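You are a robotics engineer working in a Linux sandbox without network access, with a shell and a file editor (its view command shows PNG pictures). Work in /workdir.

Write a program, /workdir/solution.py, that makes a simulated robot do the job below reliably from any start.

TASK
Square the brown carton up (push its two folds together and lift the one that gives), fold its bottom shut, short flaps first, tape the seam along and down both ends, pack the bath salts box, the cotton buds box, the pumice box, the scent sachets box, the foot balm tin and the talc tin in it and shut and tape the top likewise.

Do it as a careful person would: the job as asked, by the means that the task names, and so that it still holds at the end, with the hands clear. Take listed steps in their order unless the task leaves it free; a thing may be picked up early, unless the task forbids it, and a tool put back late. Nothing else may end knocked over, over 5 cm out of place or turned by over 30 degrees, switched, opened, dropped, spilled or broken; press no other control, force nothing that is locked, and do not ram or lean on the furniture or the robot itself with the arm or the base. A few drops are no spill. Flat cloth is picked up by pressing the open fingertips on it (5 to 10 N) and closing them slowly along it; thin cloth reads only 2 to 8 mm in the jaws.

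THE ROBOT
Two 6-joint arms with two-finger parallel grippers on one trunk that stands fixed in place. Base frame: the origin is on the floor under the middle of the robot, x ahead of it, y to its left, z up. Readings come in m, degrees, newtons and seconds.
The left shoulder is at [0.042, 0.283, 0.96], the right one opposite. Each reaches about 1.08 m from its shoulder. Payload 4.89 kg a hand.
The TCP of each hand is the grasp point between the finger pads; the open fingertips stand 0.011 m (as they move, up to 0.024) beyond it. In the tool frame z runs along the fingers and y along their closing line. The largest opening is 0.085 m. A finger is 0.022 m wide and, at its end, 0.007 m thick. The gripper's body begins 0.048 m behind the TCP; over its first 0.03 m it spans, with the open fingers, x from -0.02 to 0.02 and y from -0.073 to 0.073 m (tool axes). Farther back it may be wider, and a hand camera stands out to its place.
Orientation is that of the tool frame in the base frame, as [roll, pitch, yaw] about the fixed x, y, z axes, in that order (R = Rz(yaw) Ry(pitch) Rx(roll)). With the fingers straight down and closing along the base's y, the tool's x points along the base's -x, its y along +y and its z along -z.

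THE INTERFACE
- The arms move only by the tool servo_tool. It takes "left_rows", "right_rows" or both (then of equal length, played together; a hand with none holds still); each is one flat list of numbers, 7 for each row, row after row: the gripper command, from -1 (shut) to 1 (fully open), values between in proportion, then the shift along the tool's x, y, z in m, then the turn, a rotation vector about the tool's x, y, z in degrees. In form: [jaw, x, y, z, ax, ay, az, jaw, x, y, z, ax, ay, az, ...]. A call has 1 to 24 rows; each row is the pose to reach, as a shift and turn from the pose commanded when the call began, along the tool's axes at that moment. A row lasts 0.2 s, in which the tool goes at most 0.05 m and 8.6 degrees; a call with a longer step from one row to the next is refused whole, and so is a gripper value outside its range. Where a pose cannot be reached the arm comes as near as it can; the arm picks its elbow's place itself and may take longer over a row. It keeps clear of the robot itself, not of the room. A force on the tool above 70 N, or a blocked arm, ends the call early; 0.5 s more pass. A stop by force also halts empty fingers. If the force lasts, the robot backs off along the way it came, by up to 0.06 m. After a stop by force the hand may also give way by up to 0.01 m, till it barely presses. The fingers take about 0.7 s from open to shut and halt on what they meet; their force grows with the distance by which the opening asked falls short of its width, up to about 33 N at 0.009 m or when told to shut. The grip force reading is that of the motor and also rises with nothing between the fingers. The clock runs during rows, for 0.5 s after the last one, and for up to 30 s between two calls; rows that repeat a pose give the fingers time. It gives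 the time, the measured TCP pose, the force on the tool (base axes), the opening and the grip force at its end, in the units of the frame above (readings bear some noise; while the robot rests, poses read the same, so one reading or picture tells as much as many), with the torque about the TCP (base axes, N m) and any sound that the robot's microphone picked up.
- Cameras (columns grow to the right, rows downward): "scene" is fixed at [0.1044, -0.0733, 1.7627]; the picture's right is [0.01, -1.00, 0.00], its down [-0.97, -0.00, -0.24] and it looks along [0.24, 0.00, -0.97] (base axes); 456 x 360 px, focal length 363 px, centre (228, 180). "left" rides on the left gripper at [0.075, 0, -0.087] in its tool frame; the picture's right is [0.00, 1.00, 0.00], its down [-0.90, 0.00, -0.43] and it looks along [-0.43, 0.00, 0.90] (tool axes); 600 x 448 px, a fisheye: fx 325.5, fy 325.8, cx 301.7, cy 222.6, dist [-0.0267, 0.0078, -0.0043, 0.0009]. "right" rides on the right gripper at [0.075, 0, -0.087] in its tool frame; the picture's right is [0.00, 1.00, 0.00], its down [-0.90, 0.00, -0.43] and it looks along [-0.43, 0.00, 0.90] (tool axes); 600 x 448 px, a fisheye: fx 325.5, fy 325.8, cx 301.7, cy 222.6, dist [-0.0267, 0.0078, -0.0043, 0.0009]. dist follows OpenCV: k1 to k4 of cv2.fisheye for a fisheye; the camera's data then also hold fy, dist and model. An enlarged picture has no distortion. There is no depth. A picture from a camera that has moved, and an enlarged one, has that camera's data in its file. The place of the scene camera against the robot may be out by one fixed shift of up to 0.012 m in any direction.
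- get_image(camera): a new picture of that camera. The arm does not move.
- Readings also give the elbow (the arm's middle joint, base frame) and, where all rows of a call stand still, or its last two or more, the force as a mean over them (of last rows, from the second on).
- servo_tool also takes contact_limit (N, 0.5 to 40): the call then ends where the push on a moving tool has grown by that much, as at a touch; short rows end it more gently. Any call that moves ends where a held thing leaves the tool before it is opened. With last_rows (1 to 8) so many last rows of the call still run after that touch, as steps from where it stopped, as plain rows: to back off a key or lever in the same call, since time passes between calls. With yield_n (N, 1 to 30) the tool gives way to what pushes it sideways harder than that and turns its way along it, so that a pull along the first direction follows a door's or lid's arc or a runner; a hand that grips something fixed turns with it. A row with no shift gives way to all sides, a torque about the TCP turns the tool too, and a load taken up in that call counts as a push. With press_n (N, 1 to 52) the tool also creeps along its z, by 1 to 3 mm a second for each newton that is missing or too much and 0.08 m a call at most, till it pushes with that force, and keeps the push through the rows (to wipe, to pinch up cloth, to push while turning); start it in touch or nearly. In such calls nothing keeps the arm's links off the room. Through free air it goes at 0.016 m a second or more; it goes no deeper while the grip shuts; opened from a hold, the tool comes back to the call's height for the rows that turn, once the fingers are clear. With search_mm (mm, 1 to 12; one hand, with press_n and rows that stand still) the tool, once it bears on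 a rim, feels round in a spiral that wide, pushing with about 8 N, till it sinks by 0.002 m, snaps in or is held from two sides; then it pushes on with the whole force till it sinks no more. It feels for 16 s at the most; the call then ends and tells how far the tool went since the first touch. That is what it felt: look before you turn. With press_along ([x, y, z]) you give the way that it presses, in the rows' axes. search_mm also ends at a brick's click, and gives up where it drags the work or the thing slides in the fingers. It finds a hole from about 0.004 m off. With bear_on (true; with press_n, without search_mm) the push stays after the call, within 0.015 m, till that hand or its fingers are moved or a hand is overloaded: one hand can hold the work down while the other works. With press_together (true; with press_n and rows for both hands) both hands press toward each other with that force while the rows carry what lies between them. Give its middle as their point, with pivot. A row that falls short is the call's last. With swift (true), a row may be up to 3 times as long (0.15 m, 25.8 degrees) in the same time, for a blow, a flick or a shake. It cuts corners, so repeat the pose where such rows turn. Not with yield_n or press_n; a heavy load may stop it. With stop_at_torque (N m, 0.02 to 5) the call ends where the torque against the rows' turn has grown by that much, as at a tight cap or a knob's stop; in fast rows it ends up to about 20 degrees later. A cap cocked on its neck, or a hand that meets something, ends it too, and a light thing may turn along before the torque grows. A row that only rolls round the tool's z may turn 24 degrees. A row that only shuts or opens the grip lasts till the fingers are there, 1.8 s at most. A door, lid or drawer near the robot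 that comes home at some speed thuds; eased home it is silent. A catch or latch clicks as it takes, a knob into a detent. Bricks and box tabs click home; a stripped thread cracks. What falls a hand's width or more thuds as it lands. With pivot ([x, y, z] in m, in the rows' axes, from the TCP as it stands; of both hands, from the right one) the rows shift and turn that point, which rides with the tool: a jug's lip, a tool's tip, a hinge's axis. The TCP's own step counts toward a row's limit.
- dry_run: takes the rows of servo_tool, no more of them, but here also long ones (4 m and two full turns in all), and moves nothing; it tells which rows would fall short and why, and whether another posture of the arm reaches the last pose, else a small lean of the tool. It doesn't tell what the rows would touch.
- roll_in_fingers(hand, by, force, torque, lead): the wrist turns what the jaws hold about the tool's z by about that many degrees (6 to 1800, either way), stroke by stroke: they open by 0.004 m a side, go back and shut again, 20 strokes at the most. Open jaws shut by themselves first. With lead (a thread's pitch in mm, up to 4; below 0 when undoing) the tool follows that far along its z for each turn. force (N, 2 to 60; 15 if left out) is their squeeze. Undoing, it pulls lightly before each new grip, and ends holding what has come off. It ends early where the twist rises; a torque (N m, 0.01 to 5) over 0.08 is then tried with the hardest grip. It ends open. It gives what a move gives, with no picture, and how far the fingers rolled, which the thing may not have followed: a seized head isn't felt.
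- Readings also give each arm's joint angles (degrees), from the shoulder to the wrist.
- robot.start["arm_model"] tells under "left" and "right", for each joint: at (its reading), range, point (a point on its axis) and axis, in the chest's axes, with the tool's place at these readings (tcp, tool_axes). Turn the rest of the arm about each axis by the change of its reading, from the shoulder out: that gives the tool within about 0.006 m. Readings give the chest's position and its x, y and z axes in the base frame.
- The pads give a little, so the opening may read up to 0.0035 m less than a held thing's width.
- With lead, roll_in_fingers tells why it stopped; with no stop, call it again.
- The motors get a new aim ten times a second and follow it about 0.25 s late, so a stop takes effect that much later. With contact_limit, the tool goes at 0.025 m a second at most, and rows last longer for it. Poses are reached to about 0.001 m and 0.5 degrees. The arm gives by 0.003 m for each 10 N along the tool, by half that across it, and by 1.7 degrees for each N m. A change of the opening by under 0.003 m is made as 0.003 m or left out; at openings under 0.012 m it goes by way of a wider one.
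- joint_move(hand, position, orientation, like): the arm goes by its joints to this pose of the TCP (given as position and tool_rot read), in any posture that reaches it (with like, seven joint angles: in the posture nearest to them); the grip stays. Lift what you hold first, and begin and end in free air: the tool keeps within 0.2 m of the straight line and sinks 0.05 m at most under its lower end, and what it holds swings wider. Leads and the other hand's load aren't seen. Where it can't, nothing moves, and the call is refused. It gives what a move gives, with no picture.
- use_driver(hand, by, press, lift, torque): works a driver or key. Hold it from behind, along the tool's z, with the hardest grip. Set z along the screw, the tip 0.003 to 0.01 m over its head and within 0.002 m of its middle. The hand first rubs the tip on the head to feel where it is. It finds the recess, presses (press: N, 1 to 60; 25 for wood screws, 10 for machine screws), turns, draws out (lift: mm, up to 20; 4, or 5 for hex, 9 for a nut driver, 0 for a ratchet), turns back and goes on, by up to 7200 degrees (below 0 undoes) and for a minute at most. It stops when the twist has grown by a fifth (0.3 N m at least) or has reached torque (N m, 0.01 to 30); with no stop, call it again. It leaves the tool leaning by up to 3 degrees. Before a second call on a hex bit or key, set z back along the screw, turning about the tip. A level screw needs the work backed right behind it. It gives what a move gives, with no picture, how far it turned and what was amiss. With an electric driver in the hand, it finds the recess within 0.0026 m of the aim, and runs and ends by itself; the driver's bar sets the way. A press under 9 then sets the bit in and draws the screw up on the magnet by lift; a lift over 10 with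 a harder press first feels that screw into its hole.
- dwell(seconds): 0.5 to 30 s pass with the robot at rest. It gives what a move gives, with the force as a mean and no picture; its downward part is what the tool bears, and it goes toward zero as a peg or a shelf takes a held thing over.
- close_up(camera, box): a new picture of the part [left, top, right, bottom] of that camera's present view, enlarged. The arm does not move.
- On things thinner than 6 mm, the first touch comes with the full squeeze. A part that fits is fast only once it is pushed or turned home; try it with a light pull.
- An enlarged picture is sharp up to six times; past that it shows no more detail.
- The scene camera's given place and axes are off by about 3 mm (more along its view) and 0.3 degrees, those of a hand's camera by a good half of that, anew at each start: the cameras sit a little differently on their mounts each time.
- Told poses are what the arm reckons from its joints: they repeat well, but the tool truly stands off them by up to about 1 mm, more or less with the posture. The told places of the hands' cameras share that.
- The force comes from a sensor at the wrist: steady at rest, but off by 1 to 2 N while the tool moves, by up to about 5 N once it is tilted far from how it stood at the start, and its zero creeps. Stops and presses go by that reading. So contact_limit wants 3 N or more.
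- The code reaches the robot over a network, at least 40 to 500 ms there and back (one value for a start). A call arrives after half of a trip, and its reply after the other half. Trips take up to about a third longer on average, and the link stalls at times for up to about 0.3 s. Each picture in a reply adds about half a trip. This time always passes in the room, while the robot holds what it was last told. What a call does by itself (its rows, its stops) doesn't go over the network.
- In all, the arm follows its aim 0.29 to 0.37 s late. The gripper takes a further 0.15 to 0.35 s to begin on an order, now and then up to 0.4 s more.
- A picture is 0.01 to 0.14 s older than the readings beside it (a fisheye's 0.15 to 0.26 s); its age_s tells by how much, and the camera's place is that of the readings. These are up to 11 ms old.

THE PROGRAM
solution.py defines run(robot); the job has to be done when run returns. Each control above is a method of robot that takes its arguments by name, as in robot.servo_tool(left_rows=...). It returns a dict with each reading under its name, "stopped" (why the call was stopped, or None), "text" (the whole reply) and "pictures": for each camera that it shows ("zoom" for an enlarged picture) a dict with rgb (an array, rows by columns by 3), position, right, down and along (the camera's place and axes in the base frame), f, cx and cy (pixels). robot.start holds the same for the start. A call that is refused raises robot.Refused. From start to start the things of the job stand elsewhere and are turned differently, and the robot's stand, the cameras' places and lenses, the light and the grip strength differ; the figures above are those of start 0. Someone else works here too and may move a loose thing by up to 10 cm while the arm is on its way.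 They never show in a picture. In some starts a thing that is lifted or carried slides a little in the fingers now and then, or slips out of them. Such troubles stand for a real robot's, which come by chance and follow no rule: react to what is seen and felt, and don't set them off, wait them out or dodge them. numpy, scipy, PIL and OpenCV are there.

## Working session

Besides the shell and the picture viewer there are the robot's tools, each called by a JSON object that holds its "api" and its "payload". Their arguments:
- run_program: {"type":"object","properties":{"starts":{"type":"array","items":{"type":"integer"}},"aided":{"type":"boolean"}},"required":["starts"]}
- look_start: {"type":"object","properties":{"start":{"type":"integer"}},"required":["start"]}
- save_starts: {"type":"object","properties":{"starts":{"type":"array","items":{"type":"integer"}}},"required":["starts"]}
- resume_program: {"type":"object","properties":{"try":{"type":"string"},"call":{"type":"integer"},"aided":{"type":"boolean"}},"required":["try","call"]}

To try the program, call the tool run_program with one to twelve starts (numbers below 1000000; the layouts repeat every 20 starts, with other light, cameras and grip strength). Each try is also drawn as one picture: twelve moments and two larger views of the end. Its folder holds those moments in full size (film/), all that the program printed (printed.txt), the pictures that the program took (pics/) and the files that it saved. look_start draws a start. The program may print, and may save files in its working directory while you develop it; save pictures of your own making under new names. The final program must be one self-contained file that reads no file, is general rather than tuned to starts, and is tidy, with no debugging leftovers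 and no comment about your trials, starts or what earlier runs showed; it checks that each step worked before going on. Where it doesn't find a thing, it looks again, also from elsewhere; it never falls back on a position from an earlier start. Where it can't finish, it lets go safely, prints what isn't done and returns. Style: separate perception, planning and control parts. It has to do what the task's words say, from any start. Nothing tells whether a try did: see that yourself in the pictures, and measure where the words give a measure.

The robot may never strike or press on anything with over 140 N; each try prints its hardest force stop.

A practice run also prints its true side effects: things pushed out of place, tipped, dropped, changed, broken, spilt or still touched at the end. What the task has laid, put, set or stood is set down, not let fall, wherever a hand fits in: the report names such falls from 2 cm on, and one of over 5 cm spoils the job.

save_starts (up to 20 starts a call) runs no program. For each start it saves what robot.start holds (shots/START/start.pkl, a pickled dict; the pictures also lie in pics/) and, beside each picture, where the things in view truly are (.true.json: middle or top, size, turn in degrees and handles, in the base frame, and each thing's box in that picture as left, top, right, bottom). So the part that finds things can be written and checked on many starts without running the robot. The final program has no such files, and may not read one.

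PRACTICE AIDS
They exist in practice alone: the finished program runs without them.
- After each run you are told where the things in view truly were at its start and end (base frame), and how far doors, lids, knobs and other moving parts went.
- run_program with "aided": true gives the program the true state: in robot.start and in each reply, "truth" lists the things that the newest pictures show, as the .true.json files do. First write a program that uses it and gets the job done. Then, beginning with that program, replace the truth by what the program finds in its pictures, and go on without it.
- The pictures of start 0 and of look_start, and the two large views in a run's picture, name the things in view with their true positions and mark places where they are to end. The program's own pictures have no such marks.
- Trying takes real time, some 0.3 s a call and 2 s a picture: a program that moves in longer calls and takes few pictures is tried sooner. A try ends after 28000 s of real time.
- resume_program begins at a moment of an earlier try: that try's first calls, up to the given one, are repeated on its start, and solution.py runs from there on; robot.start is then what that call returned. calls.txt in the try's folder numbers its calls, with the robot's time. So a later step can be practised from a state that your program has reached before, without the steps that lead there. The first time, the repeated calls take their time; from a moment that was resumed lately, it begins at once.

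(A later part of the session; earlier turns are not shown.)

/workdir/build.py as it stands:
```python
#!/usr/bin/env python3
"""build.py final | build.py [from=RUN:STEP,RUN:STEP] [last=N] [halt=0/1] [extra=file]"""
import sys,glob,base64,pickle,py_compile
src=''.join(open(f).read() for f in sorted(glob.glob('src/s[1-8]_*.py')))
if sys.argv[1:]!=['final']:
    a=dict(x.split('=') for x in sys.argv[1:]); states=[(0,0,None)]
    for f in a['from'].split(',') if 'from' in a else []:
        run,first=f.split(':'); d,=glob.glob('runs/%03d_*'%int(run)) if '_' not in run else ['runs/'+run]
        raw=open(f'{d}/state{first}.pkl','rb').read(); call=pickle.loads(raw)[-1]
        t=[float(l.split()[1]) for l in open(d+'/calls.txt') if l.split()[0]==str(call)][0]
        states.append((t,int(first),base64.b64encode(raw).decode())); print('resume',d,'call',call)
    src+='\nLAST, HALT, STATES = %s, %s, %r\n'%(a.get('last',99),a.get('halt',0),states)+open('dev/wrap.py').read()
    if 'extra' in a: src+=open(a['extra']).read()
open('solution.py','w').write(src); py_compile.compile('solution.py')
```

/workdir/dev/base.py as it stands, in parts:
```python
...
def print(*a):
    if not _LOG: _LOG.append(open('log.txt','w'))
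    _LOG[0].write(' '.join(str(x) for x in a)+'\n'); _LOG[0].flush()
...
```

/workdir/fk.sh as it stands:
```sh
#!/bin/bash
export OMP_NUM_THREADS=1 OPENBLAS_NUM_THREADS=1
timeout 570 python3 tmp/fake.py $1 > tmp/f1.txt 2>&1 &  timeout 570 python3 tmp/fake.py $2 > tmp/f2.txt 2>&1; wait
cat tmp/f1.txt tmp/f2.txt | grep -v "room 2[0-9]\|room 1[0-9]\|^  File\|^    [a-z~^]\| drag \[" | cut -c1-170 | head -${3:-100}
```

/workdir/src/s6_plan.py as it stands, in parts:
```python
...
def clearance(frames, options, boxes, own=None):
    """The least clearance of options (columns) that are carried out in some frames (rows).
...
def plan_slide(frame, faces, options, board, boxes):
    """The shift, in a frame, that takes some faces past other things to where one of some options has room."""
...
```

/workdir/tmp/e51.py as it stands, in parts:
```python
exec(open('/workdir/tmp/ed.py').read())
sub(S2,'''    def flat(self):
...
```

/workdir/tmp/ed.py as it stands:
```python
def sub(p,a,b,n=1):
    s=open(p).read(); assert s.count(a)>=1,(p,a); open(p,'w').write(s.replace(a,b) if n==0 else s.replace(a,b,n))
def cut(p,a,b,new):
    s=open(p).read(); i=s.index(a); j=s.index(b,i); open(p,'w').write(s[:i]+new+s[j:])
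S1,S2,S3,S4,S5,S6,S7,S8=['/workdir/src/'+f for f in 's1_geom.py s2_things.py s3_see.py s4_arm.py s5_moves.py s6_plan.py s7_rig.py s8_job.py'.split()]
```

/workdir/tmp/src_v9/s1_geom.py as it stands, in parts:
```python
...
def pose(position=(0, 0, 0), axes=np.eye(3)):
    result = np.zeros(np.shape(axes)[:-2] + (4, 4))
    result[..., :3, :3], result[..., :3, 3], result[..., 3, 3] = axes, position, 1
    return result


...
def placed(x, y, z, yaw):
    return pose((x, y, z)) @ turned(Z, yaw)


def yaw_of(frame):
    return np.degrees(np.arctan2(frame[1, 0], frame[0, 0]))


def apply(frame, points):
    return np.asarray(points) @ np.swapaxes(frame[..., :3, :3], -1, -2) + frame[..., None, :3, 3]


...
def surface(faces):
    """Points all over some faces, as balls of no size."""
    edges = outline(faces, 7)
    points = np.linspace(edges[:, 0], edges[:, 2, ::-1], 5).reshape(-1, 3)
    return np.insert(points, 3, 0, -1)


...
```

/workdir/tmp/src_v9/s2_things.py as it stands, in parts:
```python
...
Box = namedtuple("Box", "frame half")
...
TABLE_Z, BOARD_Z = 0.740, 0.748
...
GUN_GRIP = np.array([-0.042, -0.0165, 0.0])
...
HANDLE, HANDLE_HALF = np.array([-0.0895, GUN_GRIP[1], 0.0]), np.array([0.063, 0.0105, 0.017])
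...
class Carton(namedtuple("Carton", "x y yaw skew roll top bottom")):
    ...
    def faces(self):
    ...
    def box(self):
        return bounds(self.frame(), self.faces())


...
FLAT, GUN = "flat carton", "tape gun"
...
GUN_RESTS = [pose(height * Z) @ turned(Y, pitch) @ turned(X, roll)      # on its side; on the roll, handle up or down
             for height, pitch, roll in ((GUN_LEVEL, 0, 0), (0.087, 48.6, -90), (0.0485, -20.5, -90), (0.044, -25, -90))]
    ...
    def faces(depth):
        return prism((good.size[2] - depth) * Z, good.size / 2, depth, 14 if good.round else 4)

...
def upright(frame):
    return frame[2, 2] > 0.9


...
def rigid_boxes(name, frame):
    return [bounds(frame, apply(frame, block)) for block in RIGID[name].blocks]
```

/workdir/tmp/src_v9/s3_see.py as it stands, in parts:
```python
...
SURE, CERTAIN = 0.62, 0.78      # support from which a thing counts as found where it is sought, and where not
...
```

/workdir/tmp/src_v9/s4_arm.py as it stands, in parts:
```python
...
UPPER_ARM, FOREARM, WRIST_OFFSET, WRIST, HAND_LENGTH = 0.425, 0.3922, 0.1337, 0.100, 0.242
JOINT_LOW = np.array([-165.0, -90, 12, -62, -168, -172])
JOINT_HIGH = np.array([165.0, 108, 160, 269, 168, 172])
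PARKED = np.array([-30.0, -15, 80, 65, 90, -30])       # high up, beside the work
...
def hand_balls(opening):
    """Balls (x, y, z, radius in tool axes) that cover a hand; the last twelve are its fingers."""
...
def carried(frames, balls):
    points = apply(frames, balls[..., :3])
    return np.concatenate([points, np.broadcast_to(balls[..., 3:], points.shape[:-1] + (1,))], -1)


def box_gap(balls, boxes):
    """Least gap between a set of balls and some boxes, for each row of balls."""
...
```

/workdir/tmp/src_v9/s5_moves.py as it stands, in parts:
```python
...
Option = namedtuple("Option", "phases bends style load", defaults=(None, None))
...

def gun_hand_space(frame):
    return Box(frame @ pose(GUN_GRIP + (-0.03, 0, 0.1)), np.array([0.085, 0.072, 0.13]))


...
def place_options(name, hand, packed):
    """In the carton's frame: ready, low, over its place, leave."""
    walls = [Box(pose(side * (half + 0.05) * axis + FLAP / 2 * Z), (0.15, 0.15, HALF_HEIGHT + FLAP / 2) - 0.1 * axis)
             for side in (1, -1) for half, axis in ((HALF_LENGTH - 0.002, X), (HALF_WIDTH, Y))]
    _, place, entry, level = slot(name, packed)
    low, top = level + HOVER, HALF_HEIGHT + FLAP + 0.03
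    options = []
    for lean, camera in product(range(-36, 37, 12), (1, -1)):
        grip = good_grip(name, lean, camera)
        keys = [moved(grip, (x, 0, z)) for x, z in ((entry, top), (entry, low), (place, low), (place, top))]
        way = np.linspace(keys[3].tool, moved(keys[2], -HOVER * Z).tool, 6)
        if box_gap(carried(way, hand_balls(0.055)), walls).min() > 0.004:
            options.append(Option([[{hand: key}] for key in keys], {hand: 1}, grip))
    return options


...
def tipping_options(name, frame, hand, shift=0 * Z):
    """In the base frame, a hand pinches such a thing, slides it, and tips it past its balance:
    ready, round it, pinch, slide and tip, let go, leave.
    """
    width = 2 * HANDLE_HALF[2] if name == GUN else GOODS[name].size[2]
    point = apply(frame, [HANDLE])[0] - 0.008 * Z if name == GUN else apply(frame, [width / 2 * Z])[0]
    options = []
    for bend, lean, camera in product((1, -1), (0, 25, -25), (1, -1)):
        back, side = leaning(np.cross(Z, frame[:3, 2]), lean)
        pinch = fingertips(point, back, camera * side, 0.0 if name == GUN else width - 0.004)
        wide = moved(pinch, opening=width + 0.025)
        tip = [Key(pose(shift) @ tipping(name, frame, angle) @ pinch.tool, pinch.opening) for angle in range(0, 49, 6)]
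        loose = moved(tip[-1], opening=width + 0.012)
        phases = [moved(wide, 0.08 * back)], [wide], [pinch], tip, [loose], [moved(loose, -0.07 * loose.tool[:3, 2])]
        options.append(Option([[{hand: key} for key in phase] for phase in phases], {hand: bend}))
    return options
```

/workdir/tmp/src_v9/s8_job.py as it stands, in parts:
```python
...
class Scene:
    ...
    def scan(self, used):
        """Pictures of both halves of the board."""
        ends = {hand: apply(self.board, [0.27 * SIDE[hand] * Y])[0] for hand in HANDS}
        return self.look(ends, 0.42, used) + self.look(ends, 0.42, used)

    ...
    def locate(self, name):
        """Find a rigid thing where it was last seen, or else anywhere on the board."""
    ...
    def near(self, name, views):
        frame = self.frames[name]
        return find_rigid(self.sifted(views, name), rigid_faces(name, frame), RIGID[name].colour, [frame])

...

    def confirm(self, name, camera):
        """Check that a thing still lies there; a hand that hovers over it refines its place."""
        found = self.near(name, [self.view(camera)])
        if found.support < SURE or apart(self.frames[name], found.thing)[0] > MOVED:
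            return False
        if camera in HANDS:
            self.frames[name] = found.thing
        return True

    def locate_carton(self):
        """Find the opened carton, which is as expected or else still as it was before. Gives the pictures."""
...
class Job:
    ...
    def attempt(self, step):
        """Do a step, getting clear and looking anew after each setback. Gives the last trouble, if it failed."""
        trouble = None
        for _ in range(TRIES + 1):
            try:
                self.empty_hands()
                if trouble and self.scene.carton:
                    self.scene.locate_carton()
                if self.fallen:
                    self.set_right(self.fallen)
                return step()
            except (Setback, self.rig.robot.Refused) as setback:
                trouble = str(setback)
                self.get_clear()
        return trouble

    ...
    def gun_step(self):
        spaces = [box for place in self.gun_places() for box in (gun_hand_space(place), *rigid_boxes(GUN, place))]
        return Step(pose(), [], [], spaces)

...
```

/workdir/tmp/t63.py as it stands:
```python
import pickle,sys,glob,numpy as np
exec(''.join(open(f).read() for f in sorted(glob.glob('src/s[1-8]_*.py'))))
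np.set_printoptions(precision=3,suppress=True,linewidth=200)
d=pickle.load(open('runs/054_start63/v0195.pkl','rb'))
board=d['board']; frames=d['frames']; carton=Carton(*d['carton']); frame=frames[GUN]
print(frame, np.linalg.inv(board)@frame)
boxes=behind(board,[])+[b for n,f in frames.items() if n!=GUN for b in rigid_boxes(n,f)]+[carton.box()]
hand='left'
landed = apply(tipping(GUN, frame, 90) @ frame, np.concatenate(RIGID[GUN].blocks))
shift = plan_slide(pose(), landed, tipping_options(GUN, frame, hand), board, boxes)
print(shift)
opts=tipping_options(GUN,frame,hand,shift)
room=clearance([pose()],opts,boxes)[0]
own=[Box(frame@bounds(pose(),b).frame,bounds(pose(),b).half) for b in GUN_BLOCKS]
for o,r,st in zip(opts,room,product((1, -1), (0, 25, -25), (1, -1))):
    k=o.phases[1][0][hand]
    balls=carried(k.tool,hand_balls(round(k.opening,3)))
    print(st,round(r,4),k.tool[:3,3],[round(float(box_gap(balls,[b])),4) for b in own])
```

```bash
cd /workdir && python3 - <<'E'
exec(open('tmp/ed.py').read())
sub(S4,"JOINT_LOW = np.array([-165.0, -90, 12, -62, -168, -172])\nJOINT_HIGH = np.array([165.0, 108, 160, 269, 168, 172])",
 "JOINT_LOW = np.array([-165.0, -90, 12, -62, -147, -172])        # swung farther, the hand may meet its own wrist\nJOINT_HIGH = np.array([165.0, 108, 160, 269, 147, 172])")
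sub(S5,'''def gun_hand_space(frame):
    return Box(frame @ pose(GUN_GRIP + (-0.03, 0, 0.1)), np.array([0.085, 0.072, 0.13]))
''','''def gun_hand_spaces(frame):
    """Where the hand goes to take the gun, and to tip it over if it stands on edge."""
    over = [] if upright(frame) else [placed(*apply(frame, [HANDLE])[0], yaw_of(frame)) @ pose(0.1 * Z)]
    return [Box(middle, np.array([0.085, 0.072, 0.13])) for middle in [frame @ pose(GUN_GRIP + (-0.03, 0, 0.1))] + over]
''')
sub(S8,"(gun_hand_space(place), *rigid_boxes(GUN, place))","gun_hand_spaces(place) + rigid_boxes(GUN, place)")
sub(S5,'''    options = []
    for bend, lean, camera in product((1, -1), (0, 25, -25), (1, -1)):
''','''    options, head = [], [Box(frame @ box.frame, box.half) for box in rigid_boxes(name, pose())[1:]]
    for bend, lean, camera in product((1, -1), (0, 25, -25), (1, -1)):
''')
sub(S5,'''        options.append(Option([[{hand: key} for key in phase] for phase in phases], {hand: bend}))
    return options
''','''        if box_gap(carried(wide.tool, hand_balls(wide.opening)), head) > 0:
            options.append(Option([[{hand: key} for key in phase] for phase in phases], {hand: bend}))
    return options
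''')
sub(S8,'''                if trouble and self.scene.carton:
                    self.scene.locate_carton()
''','''                if trouble and self.scene.places:
                    self.scene.take_stock(self.fallen)
''')
sub(S8,'''    def confirm(self, name, camera):
''','''    def take_stock(self, *without):
        """Look for the carton, and for each thing that is not seen in its place."""
        if self.carton:
            self.locate_carton()
        views = self.scan([])
        for name in [name for name in self.frames if name not in without]:
            if self.near(name, views).support < SURE:
                with suppress(Setback):
                    self.locate(name)

    def confirm(self, name, camera):
''')
E
python3 tmp/t63.py; cat >> tmp/t63.py <<'E'
print('without carton'); boxes=boxes[:-1]
shift = plan_slide(pose(), landed, tipping_options(GUN, frame, hand), board, boxes); print(shift)
opts=tipping_options(GUN,frame,hand,shift); print(clearance([pose()],opts,boxes)[0])
print(box_gap(surface(carton.faces()),gun_hand_spaces(frame)))
for rest in GUN_RESTS[1:]:
    f=placed(0.5,0.45,BOARD_Z,20)@rest; print(len(tipping_options(GUN,f,'left')))
E
python3 tmp/t63.py | tail -7
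```

```text
[[ 0.625  0.234 -0.744  0.562]
 [ 0.697  0.261  0.668  0.491]
 [ 0.35  -0.937  0.     0.796]
 [ 0.     0.     0.     1.   ]] [[ 0.625  0.234 -0.744  0.106]
 [ 0.697  0.261  0.668  0.295]
 [ 0.35  -0.937  0.     0.048]
 [ 0.     0.     0.     1.   ]]
[-0.12  0.03 -0.  ]
(1, 0, 1) -0.0249 [0.502 0.425 0.796] [-0.0005, 0.0419, 0.0939]
(1, 0, -1) -0.0249 [0.502 0.425 0.796] [-0.0005, 0.0327, 0.0514]
(1, 25, 1) -0.003 [0.495 0.417 0.794] [-0.0005, 0.0585, 0.148]
(1, 25, -1) -0.0197 [0.495 0.417 0.794] [-0.0005, 0.0585, 0.1142]
(1, -25, 1) 0.0155 [0.509 0.432 0.794] [-0.0005, 0.0025, 0.0409]
(1, -25, -1) -0.4179 [0.502 0.425 0.796] [-0.0005, 0.0419, 0.0939]
(-1, 0, 1) -0.4179 [0.502 0.425 0.796] [-0.0005, 0.0327, 0.0514]
(-1, 0, -1) -0.0156 [0.495 0.417 0.794] [-0.0005, 0.0585, 0.148]
(-1, 25, 1) -0.0156 [0.495 0.417 0.794] [-0.0005, 0.0585, 0.1142]
(-1, 25, -1) -0.4189 [0.509 0.432 0.794] [-0.0005, 0.0025, 0.0409]
without carton
[-0.12 -0.   -0.  ]
[ 0.025  0.025  0.012  0.012  0.024 -0.418 -0.418 -0.023 -0.023 -0.419]
0.01002951712757417
12
10
8
```

```bash
cd /workdir && ./fk.sh "0 2 3 4 7 9" "10 14 15 16 18 19" 2>&1 | tail -40
```

```text
start 0
    180   11 <genexpr> room 9 [116] {'left': -1, 'right': 1}
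    421   39 pack pumice box ['right'] room 4 lean 24
0 sim 773 s, 256 calls, cpu 47 s; gun lean 0
start 2
2 sim 778 s, 253 calls, cpu 38 s; gun lean 0
start 3
    322   34 carry roll 360 to -30 80 -80 [[-75, 38, 1, 1], [-45, 38, 1, 1]] room 9
3 sim 821 s, 273 calls, cpu 54 s; gun lean 0
start 4
4 sim 818 s, 267 calls, cpu 63 s; gun lean 0
start 7
     85    4 carry roll -180 to -30 -120 -60 [[60, 28, 1, 1], [90, 38, 1, -1]] room 4
    379   25 carry roll -360 to -30 -80 -60 [[60, 38, 1, 1], [60, 28, 1, 1]] room 8
    558   42 pack cotton buds box ['right'] room 6 lean -24
7 sim 891 s, 295 calls, cpu 61 s; gun lean 14
start 9
    351   42 carry roll 0 to -30 40 -100 [[-45, 48, -1, 1], [-45, 28, 1, 1]] room 5
    572   48 pack bath salts box ['right'] room 3 lean -24
9 sim 860 s, 284 calls, cpu 66 s; gun lean 0
start 10
    659   35 <genexpr> room 9 [124] {'left': -1, 'right': 1}
10 sim 782 s, 256 calls, cpu 38 s; gun lean 0
start 14
14 sim 789 s, 258 calls, cpu 42 s; gun lean 0
start 15
15 sim 822 s, 270 calls, cpu 66 s; gun lean 0
start 16
16 sim 801 s, 264 calls, cpu 58 s; gun lean 0
start 18
18 sim 814 s, 270 calls, cpu 65 s; gun lean 0
start 19
    176   13 <genexpr> room 9 [116] {'left': -1, 'right': 1}
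19 sim 779 s, 259 calls, cpu 48 s; gun lean 0
```

```bash
cd /workdir && python3 tmp/ends.py 054 2>&1 | tail -3; grep -H "tape_seen" runs/054_*/log.txt | cut -c10-100
```

```text
start40/log.txt:153 375 tape_seen [1.0, 1.0, 1.0] (0.0s)
start40/log.txt:410 962 tape_seen [1.0, 1.0, 1.0] (0.0s)
start42/log.txt:211 605 tape_seen [1.0, 1.0, 1.0] (0.0s)
start42/log.txt:483 1327 tape_seen [1.0, 1.0, 1.0] (0.0s)
start48/log.txt:156 379 tape_seen [1.0, 1.0, 1.0] (0.0s)
start48/log.txt:400 947 tape_seen [1.0, 1.0, 1.0] (0.0s)
start53/log.txt:176 458 tape_seen [1.0, 1.0, 1.0] (0.0s)
start53/log.txt:452 1127 tape_seen [1.0, 1.0, 1.0] (0.0s)
start54/log.txt:150 398 tape_seen [1.0, 1.0, 1.0] (0.0s)
start56/log.txt:163 444 tape_seen [1.0, 1.0, 1.0] (0.0s)
start56/log.txt:423 1079 tape_seen [1.0, 1.0, 1.0] (0.0s)
start57/log.txt:175 452 tape_seen [1.0, 1.0, 1.0] (0.0s)
start57/log.txt:445 1104 tape_seen [1.0, 1.0, 1.0] (0.0s)
start61/log.txt:162 402 tape_seen [1.0, 1.0, 1.0] (0.0s)
start61/log.txt:414 986 tape_seen [1.0, 1.0, 1.0] (0.0s)
start64/log.txt:163 429 tape_seen [1.0, 1.0, 1.0] (0.0s)
start64/log.txt:414 998 tape_seen [1.0, 1.0, 1.0] (0.0s)
start66/log.txt:166 425 tape_seen [1.0, 1.0, 1.0] (0.0s)
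start66/log.txt:470 1136 tape_seen [1.0, 1.0, 1.0] (0.0s)
```

View /workdir/tmp/m2.png

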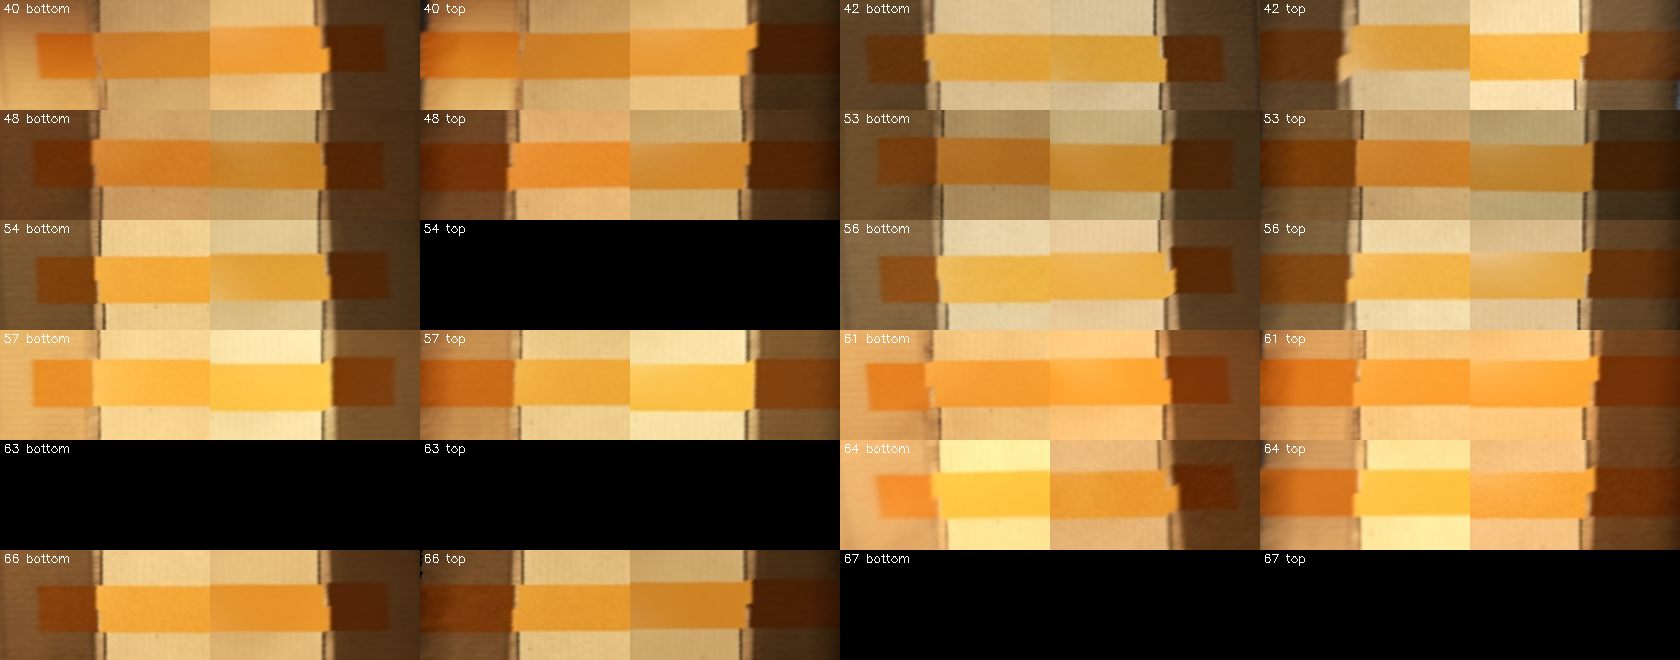

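```bash
cd /workdir && ./build.py && cp -r src tmp/src_v10
```

```text
(no output)
```

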